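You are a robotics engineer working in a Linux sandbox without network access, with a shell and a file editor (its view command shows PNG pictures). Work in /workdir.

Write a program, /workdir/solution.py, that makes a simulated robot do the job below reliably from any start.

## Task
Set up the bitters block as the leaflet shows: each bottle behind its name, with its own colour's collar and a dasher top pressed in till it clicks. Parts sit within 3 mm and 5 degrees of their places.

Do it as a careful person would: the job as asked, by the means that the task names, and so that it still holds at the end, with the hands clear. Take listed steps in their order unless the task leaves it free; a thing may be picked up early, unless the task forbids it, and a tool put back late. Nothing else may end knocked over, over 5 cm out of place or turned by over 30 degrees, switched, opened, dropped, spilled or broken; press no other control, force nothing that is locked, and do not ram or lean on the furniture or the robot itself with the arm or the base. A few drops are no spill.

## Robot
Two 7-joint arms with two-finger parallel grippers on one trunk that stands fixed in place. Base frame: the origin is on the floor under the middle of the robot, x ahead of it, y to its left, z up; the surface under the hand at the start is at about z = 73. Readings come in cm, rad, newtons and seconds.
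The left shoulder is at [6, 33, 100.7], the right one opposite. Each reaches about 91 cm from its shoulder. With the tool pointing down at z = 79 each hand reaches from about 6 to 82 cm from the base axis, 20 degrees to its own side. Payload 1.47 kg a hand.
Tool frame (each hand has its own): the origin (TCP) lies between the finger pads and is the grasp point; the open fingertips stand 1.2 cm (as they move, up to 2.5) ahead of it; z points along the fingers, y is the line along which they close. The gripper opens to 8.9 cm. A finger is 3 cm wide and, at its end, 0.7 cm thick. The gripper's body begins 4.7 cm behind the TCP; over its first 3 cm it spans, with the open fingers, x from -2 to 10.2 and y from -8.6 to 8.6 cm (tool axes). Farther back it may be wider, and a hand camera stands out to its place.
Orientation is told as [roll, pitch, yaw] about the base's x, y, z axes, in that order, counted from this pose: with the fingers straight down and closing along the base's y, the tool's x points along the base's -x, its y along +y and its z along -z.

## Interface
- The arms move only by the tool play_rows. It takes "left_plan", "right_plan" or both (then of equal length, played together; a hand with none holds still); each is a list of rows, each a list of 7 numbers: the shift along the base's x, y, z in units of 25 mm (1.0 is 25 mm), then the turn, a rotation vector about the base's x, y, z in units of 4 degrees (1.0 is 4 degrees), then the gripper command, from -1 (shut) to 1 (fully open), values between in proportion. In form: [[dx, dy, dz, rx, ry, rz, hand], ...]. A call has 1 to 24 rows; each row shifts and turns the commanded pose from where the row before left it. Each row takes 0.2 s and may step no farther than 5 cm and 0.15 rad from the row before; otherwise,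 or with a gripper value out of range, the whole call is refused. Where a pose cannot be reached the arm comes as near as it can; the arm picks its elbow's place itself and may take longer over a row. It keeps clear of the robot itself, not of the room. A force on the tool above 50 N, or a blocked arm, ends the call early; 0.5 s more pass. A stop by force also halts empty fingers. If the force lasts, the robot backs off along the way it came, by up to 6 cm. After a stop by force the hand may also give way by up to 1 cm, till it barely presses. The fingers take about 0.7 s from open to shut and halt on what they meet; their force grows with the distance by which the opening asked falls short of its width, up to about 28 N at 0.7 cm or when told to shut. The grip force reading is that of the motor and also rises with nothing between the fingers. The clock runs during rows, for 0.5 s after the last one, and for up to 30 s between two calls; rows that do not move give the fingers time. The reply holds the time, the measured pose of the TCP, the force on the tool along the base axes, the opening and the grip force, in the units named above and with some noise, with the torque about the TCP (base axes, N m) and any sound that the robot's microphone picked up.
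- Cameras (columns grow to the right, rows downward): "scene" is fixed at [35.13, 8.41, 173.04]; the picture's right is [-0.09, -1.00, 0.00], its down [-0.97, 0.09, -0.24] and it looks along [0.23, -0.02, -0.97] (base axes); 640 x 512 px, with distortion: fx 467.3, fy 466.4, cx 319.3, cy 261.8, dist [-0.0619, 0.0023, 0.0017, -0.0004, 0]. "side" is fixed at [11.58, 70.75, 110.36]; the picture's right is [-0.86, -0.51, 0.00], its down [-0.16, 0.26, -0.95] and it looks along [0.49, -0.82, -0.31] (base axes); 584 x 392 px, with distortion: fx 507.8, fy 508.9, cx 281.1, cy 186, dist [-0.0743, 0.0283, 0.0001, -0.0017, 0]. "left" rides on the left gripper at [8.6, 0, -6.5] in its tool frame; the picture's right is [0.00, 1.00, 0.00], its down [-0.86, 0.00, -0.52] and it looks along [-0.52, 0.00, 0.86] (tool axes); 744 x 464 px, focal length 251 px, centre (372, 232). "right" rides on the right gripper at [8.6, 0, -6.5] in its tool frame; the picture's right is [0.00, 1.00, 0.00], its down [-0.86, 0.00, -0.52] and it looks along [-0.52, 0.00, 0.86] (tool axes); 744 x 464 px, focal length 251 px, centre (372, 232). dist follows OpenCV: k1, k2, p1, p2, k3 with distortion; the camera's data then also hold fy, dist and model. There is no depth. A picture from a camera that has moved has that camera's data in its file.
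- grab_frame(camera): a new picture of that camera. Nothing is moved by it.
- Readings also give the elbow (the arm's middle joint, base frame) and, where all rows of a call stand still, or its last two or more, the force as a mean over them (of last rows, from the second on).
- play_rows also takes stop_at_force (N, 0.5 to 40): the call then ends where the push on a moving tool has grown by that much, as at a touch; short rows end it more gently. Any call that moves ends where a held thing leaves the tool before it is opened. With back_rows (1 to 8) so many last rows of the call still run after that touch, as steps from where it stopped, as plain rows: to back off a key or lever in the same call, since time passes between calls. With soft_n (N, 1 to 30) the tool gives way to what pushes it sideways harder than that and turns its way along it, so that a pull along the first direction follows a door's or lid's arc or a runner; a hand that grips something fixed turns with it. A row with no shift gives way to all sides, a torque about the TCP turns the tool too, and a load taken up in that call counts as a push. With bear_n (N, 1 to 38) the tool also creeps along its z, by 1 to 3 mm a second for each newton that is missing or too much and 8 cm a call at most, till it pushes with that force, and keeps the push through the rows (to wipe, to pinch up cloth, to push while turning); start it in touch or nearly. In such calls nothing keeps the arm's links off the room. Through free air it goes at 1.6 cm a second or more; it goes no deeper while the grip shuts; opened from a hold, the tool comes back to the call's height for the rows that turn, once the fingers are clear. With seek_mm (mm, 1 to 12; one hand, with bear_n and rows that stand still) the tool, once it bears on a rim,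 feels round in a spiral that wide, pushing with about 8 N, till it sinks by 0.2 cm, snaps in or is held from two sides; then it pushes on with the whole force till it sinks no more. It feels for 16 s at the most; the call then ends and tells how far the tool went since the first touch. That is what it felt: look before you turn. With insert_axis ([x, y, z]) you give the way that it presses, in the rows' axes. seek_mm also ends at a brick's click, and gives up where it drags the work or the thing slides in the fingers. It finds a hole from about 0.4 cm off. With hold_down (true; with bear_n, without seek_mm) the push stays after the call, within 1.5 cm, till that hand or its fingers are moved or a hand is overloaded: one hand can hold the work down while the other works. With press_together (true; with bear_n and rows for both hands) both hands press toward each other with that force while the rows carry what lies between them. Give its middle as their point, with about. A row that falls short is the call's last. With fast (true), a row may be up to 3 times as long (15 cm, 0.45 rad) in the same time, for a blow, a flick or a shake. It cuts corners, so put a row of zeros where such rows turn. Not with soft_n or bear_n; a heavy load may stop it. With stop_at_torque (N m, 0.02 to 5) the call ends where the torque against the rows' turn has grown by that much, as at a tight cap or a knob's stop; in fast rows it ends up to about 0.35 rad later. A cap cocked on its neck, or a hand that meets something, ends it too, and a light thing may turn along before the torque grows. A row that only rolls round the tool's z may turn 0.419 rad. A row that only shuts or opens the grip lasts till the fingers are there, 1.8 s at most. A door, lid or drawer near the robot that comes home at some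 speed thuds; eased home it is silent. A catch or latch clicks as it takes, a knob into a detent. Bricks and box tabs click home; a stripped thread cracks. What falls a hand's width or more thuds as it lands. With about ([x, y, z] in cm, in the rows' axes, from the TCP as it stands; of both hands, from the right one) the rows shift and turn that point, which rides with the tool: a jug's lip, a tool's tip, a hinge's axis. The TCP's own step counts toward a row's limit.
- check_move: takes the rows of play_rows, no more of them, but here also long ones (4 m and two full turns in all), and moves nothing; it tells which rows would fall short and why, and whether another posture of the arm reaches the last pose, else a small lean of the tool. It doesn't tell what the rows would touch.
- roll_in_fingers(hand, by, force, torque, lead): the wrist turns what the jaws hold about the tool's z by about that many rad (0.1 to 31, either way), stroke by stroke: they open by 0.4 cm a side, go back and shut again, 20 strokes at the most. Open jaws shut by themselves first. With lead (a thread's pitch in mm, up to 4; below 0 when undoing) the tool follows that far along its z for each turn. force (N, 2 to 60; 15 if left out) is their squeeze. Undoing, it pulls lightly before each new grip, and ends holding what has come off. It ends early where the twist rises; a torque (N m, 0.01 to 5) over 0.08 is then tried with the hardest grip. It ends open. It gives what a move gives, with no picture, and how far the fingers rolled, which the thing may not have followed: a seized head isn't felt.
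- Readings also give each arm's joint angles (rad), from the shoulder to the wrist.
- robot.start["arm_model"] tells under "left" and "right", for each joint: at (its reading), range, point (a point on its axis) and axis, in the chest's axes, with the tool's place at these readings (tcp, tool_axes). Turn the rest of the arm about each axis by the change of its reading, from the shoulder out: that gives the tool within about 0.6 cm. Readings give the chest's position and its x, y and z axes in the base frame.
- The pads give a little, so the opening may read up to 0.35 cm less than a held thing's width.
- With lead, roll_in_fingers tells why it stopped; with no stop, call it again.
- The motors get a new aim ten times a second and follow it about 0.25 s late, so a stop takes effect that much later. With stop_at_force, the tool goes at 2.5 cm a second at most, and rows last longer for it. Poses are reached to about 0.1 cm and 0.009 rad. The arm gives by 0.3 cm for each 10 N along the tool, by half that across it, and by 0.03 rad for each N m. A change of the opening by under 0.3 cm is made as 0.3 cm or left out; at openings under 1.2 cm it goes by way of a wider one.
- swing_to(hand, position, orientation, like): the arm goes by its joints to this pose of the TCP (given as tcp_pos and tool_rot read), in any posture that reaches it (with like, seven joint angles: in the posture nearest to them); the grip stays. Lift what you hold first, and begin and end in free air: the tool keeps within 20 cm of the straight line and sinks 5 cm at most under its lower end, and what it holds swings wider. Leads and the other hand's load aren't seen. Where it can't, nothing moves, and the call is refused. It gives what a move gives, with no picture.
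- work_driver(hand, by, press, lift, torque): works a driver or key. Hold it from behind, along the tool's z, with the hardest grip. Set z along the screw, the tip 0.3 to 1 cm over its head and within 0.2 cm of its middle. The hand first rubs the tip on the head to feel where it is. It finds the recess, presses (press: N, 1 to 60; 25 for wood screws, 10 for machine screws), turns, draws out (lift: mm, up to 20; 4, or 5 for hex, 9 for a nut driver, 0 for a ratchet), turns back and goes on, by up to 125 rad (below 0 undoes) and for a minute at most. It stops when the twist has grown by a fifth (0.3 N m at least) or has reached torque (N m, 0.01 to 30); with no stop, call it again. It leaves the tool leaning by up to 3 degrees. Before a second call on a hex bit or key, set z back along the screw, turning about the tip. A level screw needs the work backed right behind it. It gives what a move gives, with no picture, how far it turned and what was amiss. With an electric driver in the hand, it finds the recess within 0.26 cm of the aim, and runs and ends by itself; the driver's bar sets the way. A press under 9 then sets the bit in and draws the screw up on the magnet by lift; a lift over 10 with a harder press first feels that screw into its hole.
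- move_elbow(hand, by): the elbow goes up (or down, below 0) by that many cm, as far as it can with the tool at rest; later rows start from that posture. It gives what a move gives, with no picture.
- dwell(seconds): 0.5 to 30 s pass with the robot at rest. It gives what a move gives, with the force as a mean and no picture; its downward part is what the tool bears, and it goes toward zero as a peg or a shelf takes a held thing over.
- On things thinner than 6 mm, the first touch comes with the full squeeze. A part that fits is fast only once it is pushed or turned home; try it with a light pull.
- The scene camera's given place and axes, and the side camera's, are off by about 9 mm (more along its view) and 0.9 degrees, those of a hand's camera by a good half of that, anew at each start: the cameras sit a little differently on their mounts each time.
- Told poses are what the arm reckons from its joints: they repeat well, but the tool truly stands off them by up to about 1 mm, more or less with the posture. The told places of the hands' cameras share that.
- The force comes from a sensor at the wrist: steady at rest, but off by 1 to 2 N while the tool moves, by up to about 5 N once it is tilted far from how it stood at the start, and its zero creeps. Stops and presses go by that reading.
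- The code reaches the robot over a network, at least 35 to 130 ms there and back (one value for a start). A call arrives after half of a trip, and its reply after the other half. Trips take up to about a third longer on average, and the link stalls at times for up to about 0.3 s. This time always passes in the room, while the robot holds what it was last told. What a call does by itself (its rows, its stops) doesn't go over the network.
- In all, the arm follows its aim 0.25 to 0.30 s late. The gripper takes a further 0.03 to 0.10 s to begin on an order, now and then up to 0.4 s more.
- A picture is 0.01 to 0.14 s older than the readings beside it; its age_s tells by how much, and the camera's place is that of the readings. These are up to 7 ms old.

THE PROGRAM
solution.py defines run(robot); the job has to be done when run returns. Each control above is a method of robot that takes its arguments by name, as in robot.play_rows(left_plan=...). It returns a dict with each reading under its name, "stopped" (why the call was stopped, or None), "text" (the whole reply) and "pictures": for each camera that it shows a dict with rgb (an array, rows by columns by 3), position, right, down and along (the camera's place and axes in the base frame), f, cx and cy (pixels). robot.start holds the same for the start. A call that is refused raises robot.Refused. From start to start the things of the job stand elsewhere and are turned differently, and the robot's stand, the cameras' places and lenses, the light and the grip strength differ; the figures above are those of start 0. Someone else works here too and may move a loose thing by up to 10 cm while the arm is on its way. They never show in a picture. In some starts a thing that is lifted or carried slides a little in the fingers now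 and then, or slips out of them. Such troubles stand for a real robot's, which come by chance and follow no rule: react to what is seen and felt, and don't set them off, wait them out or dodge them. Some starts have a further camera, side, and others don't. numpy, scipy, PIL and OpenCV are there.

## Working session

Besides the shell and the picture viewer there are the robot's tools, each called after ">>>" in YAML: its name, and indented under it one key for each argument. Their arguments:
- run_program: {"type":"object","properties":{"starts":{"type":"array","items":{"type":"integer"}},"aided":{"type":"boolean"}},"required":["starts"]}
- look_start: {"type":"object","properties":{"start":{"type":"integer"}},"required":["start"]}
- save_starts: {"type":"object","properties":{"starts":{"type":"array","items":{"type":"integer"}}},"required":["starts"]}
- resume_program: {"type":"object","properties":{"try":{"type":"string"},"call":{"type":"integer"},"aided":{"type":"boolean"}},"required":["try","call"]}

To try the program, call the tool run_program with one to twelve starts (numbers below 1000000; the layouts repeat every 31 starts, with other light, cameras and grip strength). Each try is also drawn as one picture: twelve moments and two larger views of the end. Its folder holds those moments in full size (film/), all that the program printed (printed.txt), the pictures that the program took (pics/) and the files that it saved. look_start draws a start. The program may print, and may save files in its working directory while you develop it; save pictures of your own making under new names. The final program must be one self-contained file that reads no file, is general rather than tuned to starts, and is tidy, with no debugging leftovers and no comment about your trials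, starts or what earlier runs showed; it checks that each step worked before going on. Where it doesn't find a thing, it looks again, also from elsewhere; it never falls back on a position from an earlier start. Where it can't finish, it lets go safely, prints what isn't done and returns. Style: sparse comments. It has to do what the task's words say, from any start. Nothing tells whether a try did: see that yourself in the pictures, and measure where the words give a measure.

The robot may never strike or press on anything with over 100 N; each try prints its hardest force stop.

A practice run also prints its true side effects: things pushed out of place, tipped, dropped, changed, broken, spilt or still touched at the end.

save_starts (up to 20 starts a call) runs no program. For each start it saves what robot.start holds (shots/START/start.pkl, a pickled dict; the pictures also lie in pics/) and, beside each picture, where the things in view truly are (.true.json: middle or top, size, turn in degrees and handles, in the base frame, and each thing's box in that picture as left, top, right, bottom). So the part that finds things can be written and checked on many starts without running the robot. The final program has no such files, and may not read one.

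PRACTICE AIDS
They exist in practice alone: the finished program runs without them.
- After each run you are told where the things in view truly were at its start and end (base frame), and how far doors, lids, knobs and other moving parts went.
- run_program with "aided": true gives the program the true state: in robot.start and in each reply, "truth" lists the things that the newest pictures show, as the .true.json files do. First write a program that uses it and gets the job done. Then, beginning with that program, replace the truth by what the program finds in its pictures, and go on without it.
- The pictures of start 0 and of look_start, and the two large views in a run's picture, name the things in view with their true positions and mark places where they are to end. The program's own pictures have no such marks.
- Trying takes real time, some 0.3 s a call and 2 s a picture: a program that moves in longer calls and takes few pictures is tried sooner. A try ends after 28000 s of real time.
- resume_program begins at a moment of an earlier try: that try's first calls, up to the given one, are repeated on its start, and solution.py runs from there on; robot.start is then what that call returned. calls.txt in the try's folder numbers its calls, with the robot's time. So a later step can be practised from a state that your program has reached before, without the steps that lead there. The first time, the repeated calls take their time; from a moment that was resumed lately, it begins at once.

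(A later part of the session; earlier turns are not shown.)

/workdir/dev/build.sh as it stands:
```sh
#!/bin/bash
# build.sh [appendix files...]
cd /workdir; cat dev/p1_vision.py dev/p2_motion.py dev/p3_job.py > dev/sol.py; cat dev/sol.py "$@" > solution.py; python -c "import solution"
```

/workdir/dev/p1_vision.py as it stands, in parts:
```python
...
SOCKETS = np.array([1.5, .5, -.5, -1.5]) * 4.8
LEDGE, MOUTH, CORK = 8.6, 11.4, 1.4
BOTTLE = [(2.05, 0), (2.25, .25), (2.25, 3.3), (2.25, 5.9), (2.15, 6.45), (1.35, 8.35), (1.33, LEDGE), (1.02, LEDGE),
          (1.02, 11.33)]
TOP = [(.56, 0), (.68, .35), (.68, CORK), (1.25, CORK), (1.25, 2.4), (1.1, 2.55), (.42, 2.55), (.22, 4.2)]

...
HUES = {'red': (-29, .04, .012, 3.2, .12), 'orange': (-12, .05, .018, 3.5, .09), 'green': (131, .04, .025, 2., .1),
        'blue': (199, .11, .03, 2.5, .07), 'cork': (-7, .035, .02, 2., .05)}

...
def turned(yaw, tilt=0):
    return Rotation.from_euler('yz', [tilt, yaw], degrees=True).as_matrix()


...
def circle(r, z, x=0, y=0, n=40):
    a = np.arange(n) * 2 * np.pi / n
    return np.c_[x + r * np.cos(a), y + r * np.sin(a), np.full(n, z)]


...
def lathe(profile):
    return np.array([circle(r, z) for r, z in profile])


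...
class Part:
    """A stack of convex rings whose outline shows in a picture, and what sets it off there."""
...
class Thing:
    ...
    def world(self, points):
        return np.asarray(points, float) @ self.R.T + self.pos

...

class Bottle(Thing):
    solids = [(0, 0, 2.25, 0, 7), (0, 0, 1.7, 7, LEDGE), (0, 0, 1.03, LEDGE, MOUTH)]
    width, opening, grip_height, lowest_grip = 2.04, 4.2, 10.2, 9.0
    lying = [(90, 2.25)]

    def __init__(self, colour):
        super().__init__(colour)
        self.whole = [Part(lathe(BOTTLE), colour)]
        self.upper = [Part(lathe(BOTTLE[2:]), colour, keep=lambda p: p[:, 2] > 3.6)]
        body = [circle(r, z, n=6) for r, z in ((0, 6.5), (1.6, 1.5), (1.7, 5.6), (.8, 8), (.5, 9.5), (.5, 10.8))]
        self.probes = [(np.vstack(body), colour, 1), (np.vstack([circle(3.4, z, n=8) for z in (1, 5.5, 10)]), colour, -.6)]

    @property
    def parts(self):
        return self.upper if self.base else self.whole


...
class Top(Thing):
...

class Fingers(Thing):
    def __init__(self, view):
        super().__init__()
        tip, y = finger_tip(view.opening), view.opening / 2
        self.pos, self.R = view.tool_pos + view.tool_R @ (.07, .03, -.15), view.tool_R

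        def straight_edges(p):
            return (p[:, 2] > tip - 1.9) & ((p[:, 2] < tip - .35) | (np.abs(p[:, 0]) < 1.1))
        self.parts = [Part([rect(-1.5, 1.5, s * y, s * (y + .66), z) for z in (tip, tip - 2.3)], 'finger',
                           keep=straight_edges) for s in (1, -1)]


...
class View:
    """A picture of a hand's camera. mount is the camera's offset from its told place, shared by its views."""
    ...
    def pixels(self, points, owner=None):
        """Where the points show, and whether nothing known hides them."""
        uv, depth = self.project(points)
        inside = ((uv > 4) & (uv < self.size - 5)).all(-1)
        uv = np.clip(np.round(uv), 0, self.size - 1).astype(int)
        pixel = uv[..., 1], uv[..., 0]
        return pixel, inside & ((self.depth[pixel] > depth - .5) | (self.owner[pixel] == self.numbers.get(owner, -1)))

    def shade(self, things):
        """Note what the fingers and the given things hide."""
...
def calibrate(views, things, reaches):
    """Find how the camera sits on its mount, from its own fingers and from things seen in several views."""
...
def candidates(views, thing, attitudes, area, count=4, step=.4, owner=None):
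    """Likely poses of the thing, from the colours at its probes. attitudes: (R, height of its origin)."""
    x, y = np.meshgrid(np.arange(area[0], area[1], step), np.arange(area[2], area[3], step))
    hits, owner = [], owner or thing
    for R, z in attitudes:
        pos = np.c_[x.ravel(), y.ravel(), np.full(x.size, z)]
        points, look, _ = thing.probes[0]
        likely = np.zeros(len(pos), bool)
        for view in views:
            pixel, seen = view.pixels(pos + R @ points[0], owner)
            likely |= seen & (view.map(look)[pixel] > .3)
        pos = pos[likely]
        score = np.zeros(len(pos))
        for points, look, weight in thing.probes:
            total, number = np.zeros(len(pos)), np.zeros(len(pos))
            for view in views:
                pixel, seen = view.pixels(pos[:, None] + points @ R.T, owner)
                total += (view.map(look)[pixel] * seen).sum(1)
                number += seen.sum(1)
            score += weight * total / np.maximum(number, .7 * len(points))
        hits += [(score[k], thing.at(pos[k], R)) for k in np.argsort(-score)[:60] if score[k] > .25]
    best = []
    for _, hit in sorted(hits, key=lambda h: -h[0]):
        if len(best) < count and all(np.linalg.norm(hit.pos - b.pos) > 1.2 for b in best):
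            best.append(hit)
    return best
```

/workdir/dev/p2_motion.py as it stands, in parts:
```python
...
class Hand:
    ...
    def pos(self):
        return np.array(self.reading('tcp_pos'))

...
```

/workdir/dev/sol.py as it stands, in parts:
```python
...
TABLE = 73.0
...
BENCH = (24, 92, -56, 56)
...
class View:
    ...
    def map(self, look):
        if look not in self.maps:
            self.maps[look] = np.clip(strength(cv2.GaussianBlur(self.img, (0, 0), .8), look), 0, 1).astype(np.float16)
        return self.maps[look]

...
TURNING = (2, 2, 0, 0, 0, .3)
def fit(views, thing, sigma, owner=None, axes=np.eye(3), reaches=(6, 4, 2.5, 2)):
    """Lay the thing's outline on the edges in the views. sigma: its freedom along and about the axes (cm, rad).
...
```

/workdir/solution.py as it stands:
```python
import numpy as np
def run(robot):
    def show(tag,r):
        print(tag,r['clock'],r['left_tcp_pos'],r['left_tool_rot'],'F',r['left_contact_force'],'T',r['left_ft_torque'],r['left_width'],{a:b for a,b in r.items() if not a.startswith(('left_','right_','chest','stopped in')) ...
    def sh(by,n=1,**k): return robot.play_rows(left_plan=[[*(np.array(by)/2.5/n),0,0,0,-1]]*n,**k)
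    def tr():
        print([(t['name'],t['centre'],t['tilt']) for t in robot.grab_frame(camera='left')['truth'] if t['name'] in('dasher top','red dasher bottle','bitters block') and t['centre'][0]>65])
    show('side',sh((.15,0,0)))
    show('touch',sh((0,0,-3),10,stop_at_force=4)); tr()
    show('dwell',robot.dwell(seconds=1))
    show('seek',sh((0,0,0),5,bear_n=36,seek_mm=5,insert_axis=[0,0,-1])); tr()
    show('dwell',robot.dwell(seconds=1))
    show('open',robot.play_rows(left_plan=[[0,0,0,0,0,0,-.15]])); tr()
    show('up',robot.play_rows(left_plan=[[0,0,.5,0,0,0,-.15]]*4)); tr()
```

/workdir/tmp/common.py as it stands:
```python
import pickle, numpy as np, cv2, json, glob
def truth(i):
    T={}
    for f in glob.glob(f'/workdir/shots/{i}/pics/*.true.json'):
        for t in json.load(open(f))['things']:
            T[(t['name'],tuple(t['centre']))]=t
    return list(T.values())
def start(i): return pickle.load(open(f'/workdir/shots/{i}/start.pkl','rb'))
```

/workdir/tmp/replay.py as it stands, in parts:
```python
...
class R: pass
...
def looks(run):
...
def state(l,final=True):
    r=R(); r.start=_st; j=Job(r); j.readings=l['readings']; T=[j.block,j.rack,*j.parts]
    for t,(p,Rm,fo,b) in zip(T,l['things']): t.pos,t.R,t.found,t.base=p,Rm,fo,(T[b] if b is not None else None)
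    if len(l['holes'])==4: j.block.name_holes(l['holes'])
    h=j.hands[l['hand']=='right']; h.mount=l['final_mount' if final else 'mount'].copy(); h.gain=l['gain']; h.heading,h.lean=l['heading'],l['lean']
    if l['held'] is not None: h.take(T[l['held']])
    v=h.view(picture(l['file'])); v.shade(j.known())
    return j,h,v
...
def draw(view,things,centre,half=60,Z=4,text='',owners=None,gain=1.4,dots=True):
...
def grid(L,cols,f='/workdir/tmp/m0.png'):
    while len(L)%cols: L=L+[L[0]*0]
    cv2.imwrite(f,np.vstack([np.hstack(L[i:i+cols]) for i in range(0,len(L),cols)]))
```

View /workdir/tmp/m0.png

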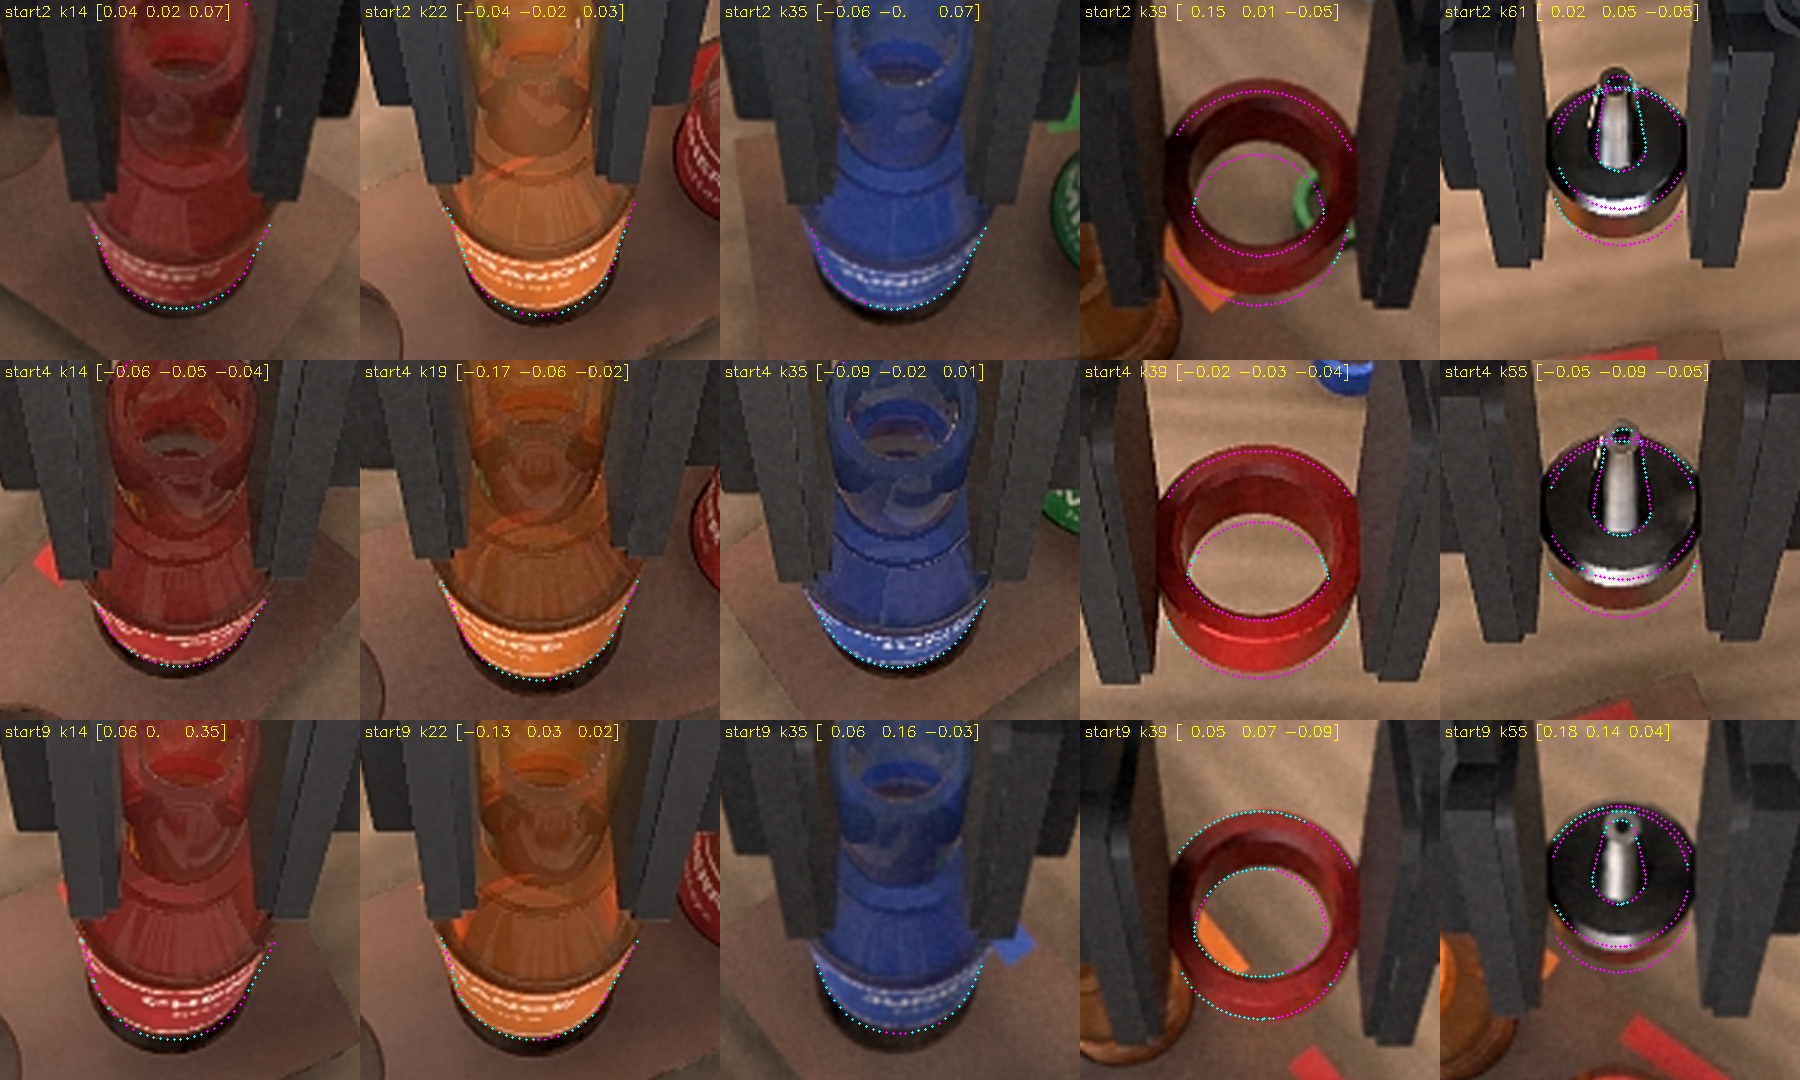

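```bash
cd /workdir; grep -h "locate rack\|locate block" runs/011_start*/log.txt | awk '$1<76' | cut -c1-120| grep -v " 1) err" ; cat > tmp/a.py <<'E'
from replay import *
L=looks('011_start23'); S=[state(l) for l in L[:5]]; j=S[0][0]; W=[s[2] for s in S]
c=candidates(W,j.rack,[(turned(a),TABLE) for a in range(-90,90,5)],BENCH,3,.8)
for x in c: f,q=fit(W,x,TURNING,j.rack); print(x.pos,np.degrees(np.arctan2(x.R[1,0],x.R[0,0])),f.pos,q)
G=[]
for v in W[1:4]:
    G.append(np.clip(v.img[::-1,::-1,::-1],0,255).astype(np.uint8)); G.append(np.dstack([np.uint8(v.map('white')[::-1,::-1].astype(float)*255)]*3))
grid(G,2)
E
cd tmp; python a.py
```

```text
  24.6  locate block True [66.53 -1.25 73.  ] q ([0.71, 0.54, 0.21], 3) err [-0.07 -0.05  0.  ] tilt 0/0 (10.5s)
  24.6  locate rack True [49.   -8.89 73.  ] q ([0.93, 0.67, 0.66], 3) err [-0.1  -0.09  0.  ] tilt 0/0 (4.6s)
  25.9  locate block True [72.19  2.07 73.  ] q ([0.43, 0.33, 0.26], 3) err [ 0.09 -0.03  0.  ] tilt 0/0 (10.8s)
  25.9  locate rack True [ 87.09 -53.31  73.  ] q ([0.66, 0.6, 0.46], 3) err [ 33.89 -42.11   0.  ] tilt 0/0 (4.9s)
  74.4  locate rack True [ 53.08 -11.21  73.  ] q ([0.99, 0.73, 0.72, 0.31], 4) err [-0.12 -0.01  0.  ] tilt 0/0 (2.2s)
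  25.1  locate block True [71.62  9.18 73.  ] q ([0.59, 0.47, 0.13], 3) err [-0.08 -0.12  0.  ] tilt 0/0 (11.6s)
  25.1  locate rack True [50.84 -4.96 73.  ] q ([0.75, 0.55, 0.51], 3) err [-0.16 -0.16  0.  ] tilt 0/0 (3.2s)
  60.9  locate rack True [50.94 -4.72 73.  ] q ([0.8], 1)  (0.1s)
  25.3  locate block True [66.45 -1.55 73.  ] q ([0.43, 0.33, 0.1], 3) err [0.25 0.35 0.  ] tilt 0/0 (11.3s)
  25.3  locate rack True [41.53  0.48 73.  ] q ([0.39, 0.32, 0.23], 3) err [0.23 0.08 0.  ] tilt 0/0 (5.6s)
  67.0  locate rack True [41.3   0.67 73.  ] q ([0.42], 1)  (0.1s)
[ 52.8 -11.2  73. ] -9.999999999999998 [ 53.1  -11.24  73.  ] 0.9946666666666667
[ 54.4 -11.2  73. ] 0.0 [ 54.02 -11.32  73.  ] 0.2411488197140843
[ 52.8 -14.4  73. ] -9.999999999999998 [ 52.62 -14.48  73.  ] 0.7645812222773248
```

View /workdir/tmp/m0.png

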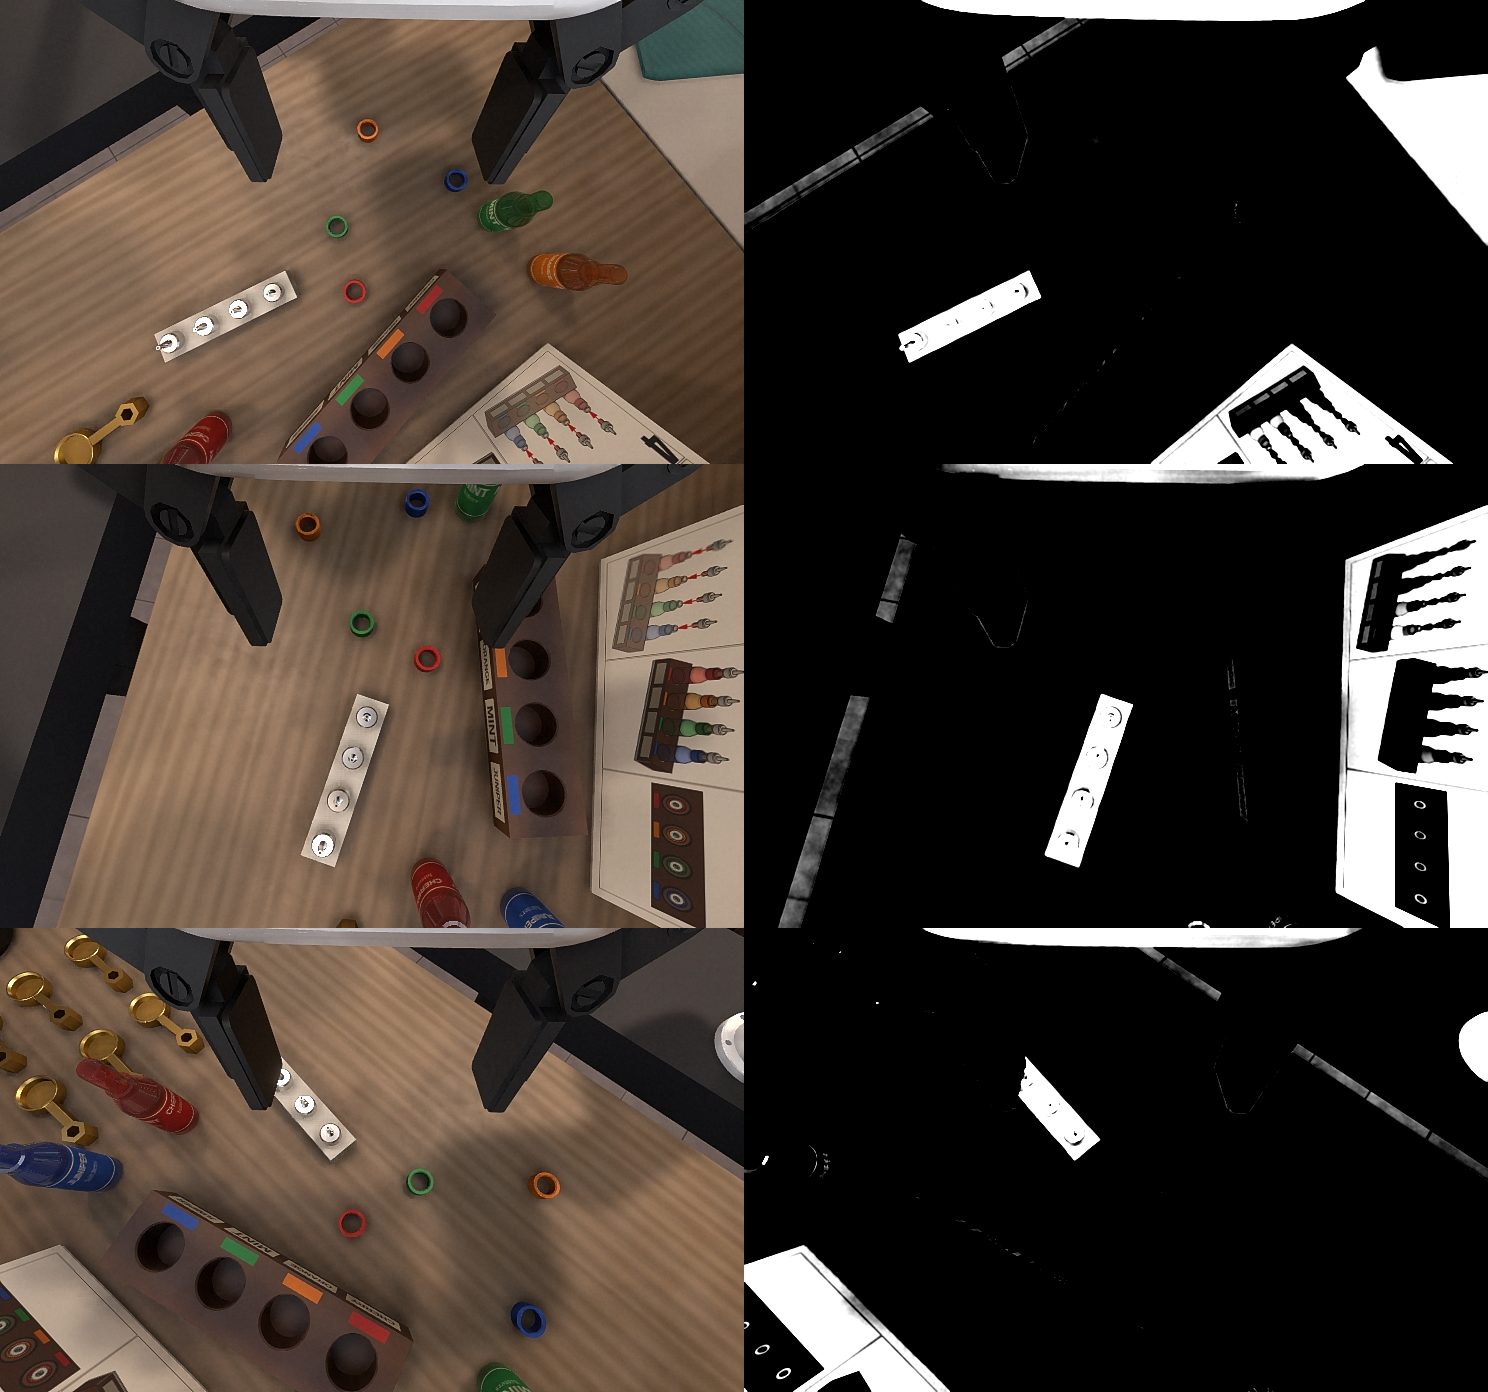

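```bash
cd /workdir; python - <<'E'
p='/workdir/dev/p1_vision.py'; s=open(p).read()
s=s.replace("score += weight * total / np.maximum(number, .7 * len(points))","score += weight * total / np.maximum(number, (.7 if len(views) == 1 or weight < 0 else 1.6) * len(points))")
open(p,'w').write(s)
E
dev/build.sh; cat > tmp/a.py <<'E'
from replay import *
from common import truth
shots,_=pickle.load(open('/workdir/runs/009_start18/shots.pkl','rb'))
T=[t for t in truth(18) if t['name']=='dasher top' and t['tilt']>30]; print(T); G=[]
for hn in ('left','right'):
    m=np.zeros(6); S=[s for s in shots if s[0]==hn][:6]
    g=View(S[2][1],m,8.89).gain; W=[View(s[1],m,s[2],g) for s in S]; calibrate(W,[],(16,12,8,4,2))
    top=Top('red')
    for v in W: v.shade([])
    for tilt,hh in top.lying:
        t0=time.time(); c=candidates(W[1:],top,[(turned(a,tilt),TABLE+hh) for a in range(0,360,15)],BENCH,6)
        print(hn,tilt,'%.1fs'%(time.time()-t0),[(f.world([0,0,2.1])[:2],round(q,2)) for f,q in (fit(W[1:],x,TURNING,top) for x in c)])
        if tilt==66: f=fit(W[1:],c[0],TURNING,top)[0]
    for v in W[1:]:
        G.append(draw(v,[f],T[0]['centre'],30,6,owners=[top]))
        if hn=='left':
            im=v.img; v.img=np.dstack([v.map('cork'),v.map('steel'),v.map('steel')*0]).astype(np.float32)*180; G2=globals().setdefault('H',[]); H.append(draw(v,[],T[0]['centre'],30,6)); v.img=im
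grid(G+H,5)
E
cd tmp; python a.py
```

```text
[{'name': 'dasher top', 'centre': [56.4, -1.5, 74.4], 'size': [2.5, 2.5, 4.2], 'yaw': -34.0, 'tilt': 69, 'foot_top_z': [72.2, 76.5], 'box': [256, 217, 274, 232]}]
left 66 3.4s [(array([56.51, -1.91]), 0.45), (array([90.62, -5.89]), 0.25), (array([ 86.14, -14.07]), 0.16), (array([ 67.24, -10.4 ]), 0.26), (array([89.89, -4.43]), 0.26), (array([89.89, -4.42]), 0.32)]
left 90 3.0s [(array([ 67.91, -10.51]), 0.23), (array([90.03, -5.1 ]), 0.33), (array([ 66.75, -10.53]), 0.31), (array([ 85.37, -13.53]), 0.13), (array([72.79, -8.97]), 0.16), (array([90.38, -6.03]), 0.31)]
left 122 2.7s [(array([ 67.53, -10.24]), 0.21), (array([90.83, -5.96]), 0.33), (array([71.94, -7.92]), 0.2), (array([ 84.87, -15.93]), 0.08), (array([69.74, -1.34]), 0.18), (array([64.63,  7.92]), 0.36)]
right 66 2.8s [(array([ 66.7 , -10.49]), 0.28), (array([58.3 , 26.47]), 0.24), (array([ 56.47, -46.33]), 0.39), (array([58.35, 25.03]), 0.22), (array([56.43, -1.69]), 0.44), (array([ 56.26, -44.56]), 0.48)]
right 90 3.0s [(array([ 56.54, -45.36]), 0.37), (array([57.51, 24.06]), 0.15), (array([56.52, -1.8 ]), 0.39), (array([ 56.98, -43.79]), 0.4), (array([70.63,  8.2 ]), 0.14), (array([58.9 , 27.14]), 0.09)]
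right 122 3.1s [(array([71.95, -4.93]), 0.13), (array([56.64, -2.08]), 0.27), (array([71.97, -0.05]), 0.13), (array([70.6 ,  7.97]), 0.15), (array([64.91,  4.96]), 0.3), (array([68.96,  7.63]), 0.15)]
```

View /workdir/tmp/m0.png

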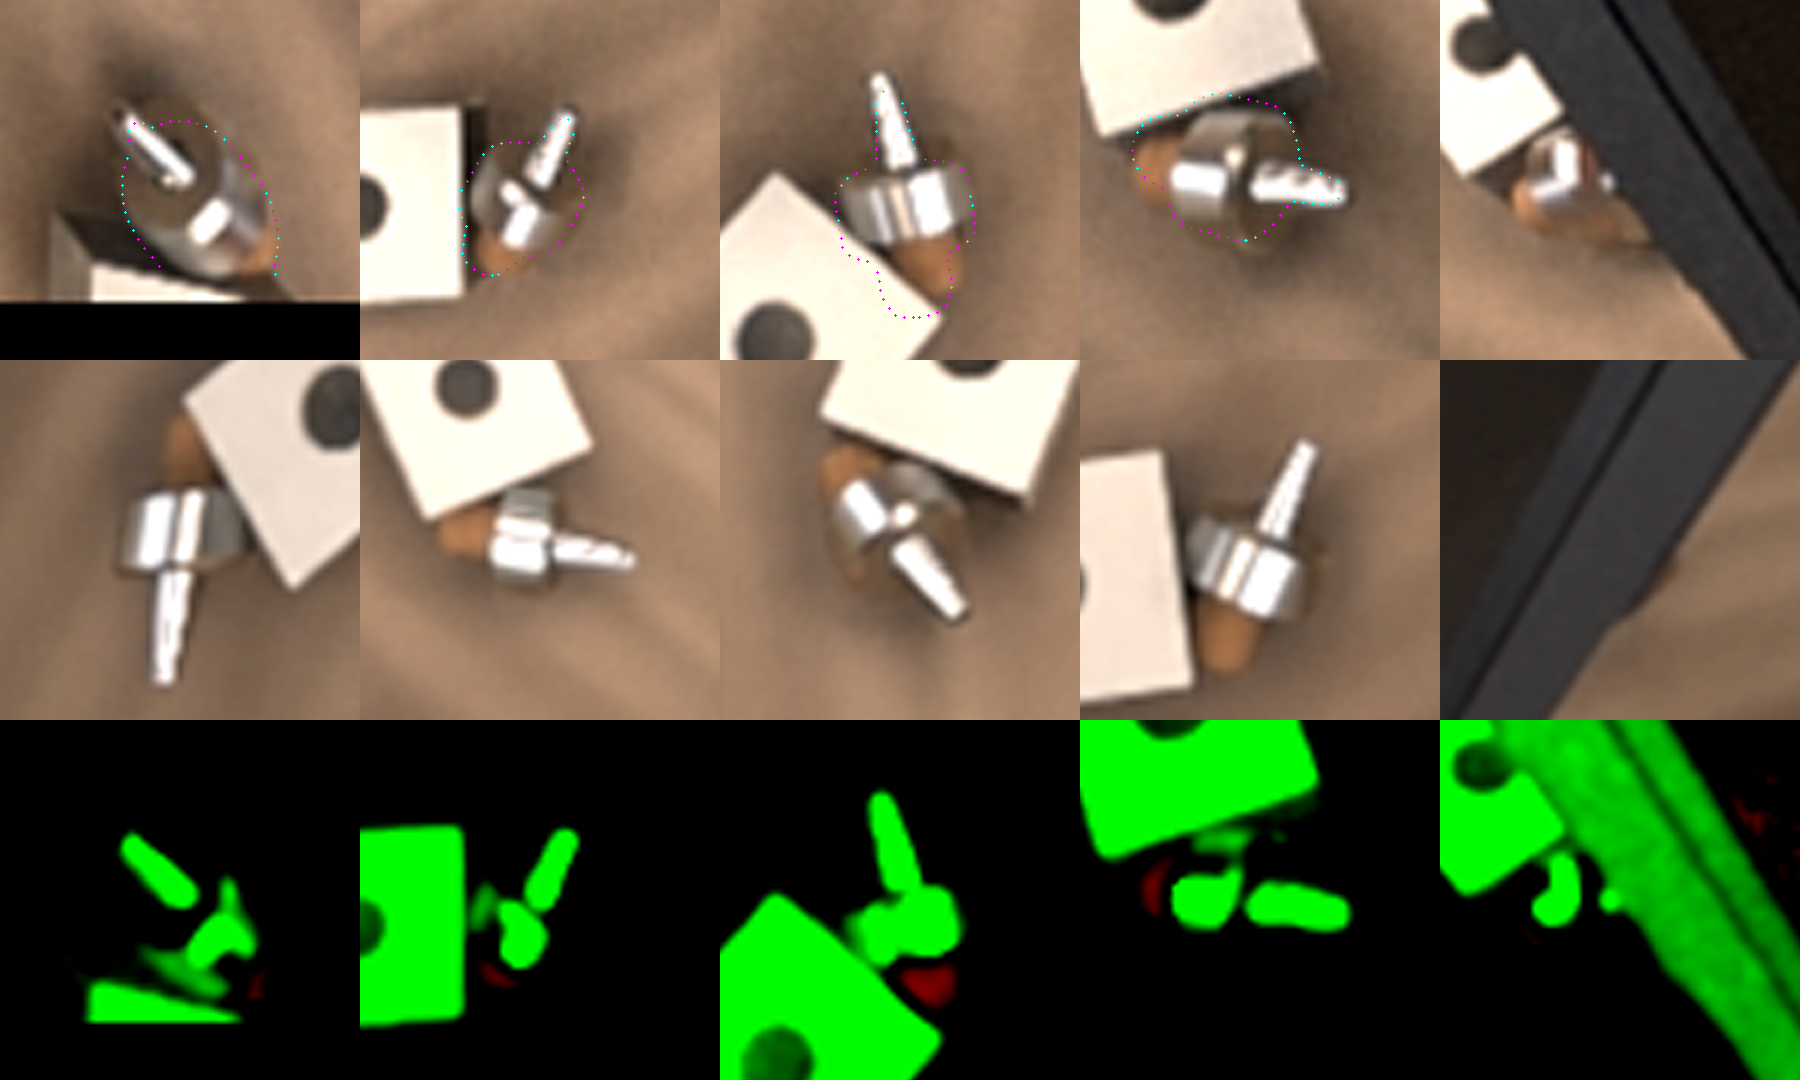

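```bash
cd /workdir; python - <<'E'
p='/workdir/dev/p1_vision.py'; s=open(p).read()
a=s.index("class Bottle(Thing):"); b=s.index("class Fingers(Thing):")
s=s[:a]+'''class Hold(NamedTuple):
    """A way to grip a thing: its width there, the opening to come with, and how far up its axis the fingers end."""
    width: float
    opening: float
    lowest: float


class Bottle(Thing):
    solids = [(0, 0, 2.25, 0, 7), (0, 0, 1.7, 7, LEDGE), (0, 0, 1.03, LEDGE, MOUTH)]
    holds, middle = [Hold(2.04, 4.2, 9)], 10.2
    lying = [(90, 2.25)]
    upper = [Part(lathe(BOTTLE[2:]), 'any', keep=lambda p: p[:, 2] > 3.6), Part([circle(.75, MOUTH)], 'dark'),
             Part([circle(*BOTTLE[-1])], 'any')]

    def __init__(self, colour):
        super().__init__(colour)
        self.whole = [Part(lathe(BOTTLE), colour)]
        body = [circle(r, z, n=6) for r, z in ((0, 6.5), (1.6, 1.5), (1.7, 5.6), (.8, 8), (.5, 9.5), (.5, 10.8))]
        self.probes = [(np.vstack(body), colour, 1), (np.vstack([circle(3.4, z, n=8) for z in (1, 5.5, 10)]), colour, -.6)]

    @property
    def parts(self):
        return self.upper if self.base else self.whole


class Collar(Thing):
    solids = [(0, 0, 1.56, 0, 1.3)]
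    holds, middle = [Hold(3.08, 4.5, .2)], .65
    lying = [(90, 1.55)]
    upper = [Part([circle(1.53, 1.3)], 'any'), Part([circle(1.14, 1.3)], 'any')]

    def __init__(self, colour):
        super().__init__(colour)
        self.whole = [Part(lathe([(1.55, 0), (1.55, 1.3)]), colour, lathe([(1.14, 0), (1.14, 1.3)]))]
        self.probes = [(circle(1.35, .9, n=12), colour, 1), (circle(2.3, .65, n=12), colour, -.8),
                       (circle(.2, .65, n=3), colour, -.3)]

    @property
    def parts(self):
        return self.upper if self.base else self.whole


class Top(Thing):
    solids = [(0, 0, .68, 0, CORK), (0, 0, 1.25, CORK, CAP), (0, 0, .4, CAP, 4.2)]
    holds, middle = [Hold(2.48, 3.7, CORK + .12), Hold(.7, 2, CAP + .25)], 1.9
    lying = [(67, .51), (90, 1.25), (122, 2.41)]
    crown = [Part(lathe(TOP[3:6]), 'any'), Part([circle(1.1, CAP)], 'any'), Part(lathe(TOP[6:]), 'any')]
    whole = [Part(lathe(TOP[3:6]), 'any'), Part(lathe(TOP[:3]), 'cork', keep=lambda p: p[:, 2] < 1.1),
             Part(lathe(TOP[6:]), 'steel', keep=lambda p: p[:, 2] > 2.8)]
    probes = [(np.vstack([circle(.25, z, n=3) for z in (.3, .7)]), 'cork', 1),
              (np.array([(0, 0, z) for z in (1.8, 2.2, 3, 3.3, 3.6, 3.9)]), 'steel', 1),
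              (np.vstack([circle(2, z, n=6) for z in (-.3, 2, 4.4)]), 'cork', -.7),
              (np.vstack([circle(2.2, z, n=6) for z in (2, 4.4)]), 'steel', -.7)]

    @property
    def parts(self):
        return self.whole if self.tilt > 45 else self.crown


'''+s[b:]
s=s.replace("LEDGE, MOUTH, CORK = 8.6, 11.4, 1.4","LEDGE, MOUTH, CORK, CAP = 8.6, 11.4, 1.4, 2.55").replace("(1.1, 2.55), (.42, 2.55), (.22, 4.2)]","(1.1, CAP), (.42, CAP), (.22, 4.2)]")
s=s.replace("'cork': (-7, .035, .02, 2., .05)","'cork': (-7, .02, .015, 2., .035)")
old=s[s.index("        score = np.zeros(len(pos))\n"):s.index("        hits += [")]
s=s.replace(old,'''        shown, against = np.ones(len(pos)), np.zeros(len(pos))
        for points, look, weight in thing.probes:
            total, number = np.zeros(len(pos)), np.zeros(len(pos))
            for view in views:
                pixel, seen = view.pixels(pos[:, None] + points @ R.T, owner)
                total += (view.map(look)[pixel] * seen).sum(1)
                number += seen.sum(1)
            if weight > 0:
                shown = np.minimum(shown, total / np.maximum(number, .8 * min(len(views), 2) * len(points)))
            else:
                against -= weight * total / np.maximum(number, .7 * len(points))
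        score = shown - against
''')
open(p,'w').write(s)
E
dev/build.sh; cd tmp; sed -i 's/        if tilt==66: f=/        if tilt==67: f=/; s/for v in W: v.shade(\[\])/rk=Rack(); rk=fit(W[1:],candidates(W[2:4],rk,[(turned(a),TABLE) for a in range(-90,90,5)],BENCH,3,.8)[0],TURNING)[0]; [v.shade([rk]) for v in W]/' a.py; python a.py
```

```text
[{'name': 'dasher top', 'centre': [56.4, -1.5, 74.4], 'size': [2.5, 2.5, 4.2], 'yaw': -34.0, 'tilt': 69, 'foot_top_z': [72.2, 76.5], 'box': [256, 217, 274, 232]}]
left 67 4.0s [(array([ 68.5 , -10.73]), 0.21), (array([66.84, -2.65]), 0.23), (array([89.5 , -4.81]), 0.23), (array([65.41,  1.19]), 0.27), (array([89.01, -5.41]), 0.3), (array([ 85.84, -13.29]), 0.18)]
left 90 3.1s [(array([ 67.2 , -10.39]), 0.24), (array([89.62, -4.58]), 0.25), (array([56.56, -1.87]), 0.38), (array([ 85.43, -14.43]), 0.12), (array([ 85.84, -13.15]), 0.14), (array([66.39, -2.28]), 0.22)]
left 122 2.9s [(array([ 67.32, -10.96]), 0.21), (array([65.94, -3.23]), 0.23), (array([56.5 , -2.01]), 0.34), (array([ 85.75, -14.67]), 0.17), (array([ 68.48, -10.33]), 0.27), (array([ 86.02, -14.11]), 0.14)]
right 67 4.5s [(array([ 66.57, -10.38]), 0.28), (array([65.71, -2.54]), 0.21), (array([ 56.04, -45.07]), 0.34), (array([ 56.8 , -44.68]), 0.37), (array([65.27,  2.22]), 0.26), (array([ 67.15, -10.33]), 0.2)]
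right 90 4.7s [(array([66.5 , -9.94]), 0.24), (array([65.23,  1.96]), 0.25), (array([66.12, -5.52]), 0.24), (array([56.53, -1.76]), 0.39), (array([ 56.59, -45.29]), 0.29), (array([ 55.97, -44.95]), 0.29)]
right 122 4.4s [(array([57.16, -2.23]), 0.24), (array([ 56.57, -44.49]), 0.41), (array([ 55.8 , -43.63]), 0.37), (array([65.27,  2.12]), 0.23), (array([ 56.16, -43.52]), 0.34), (array([66.16, -5.21]), 0.23)]
```

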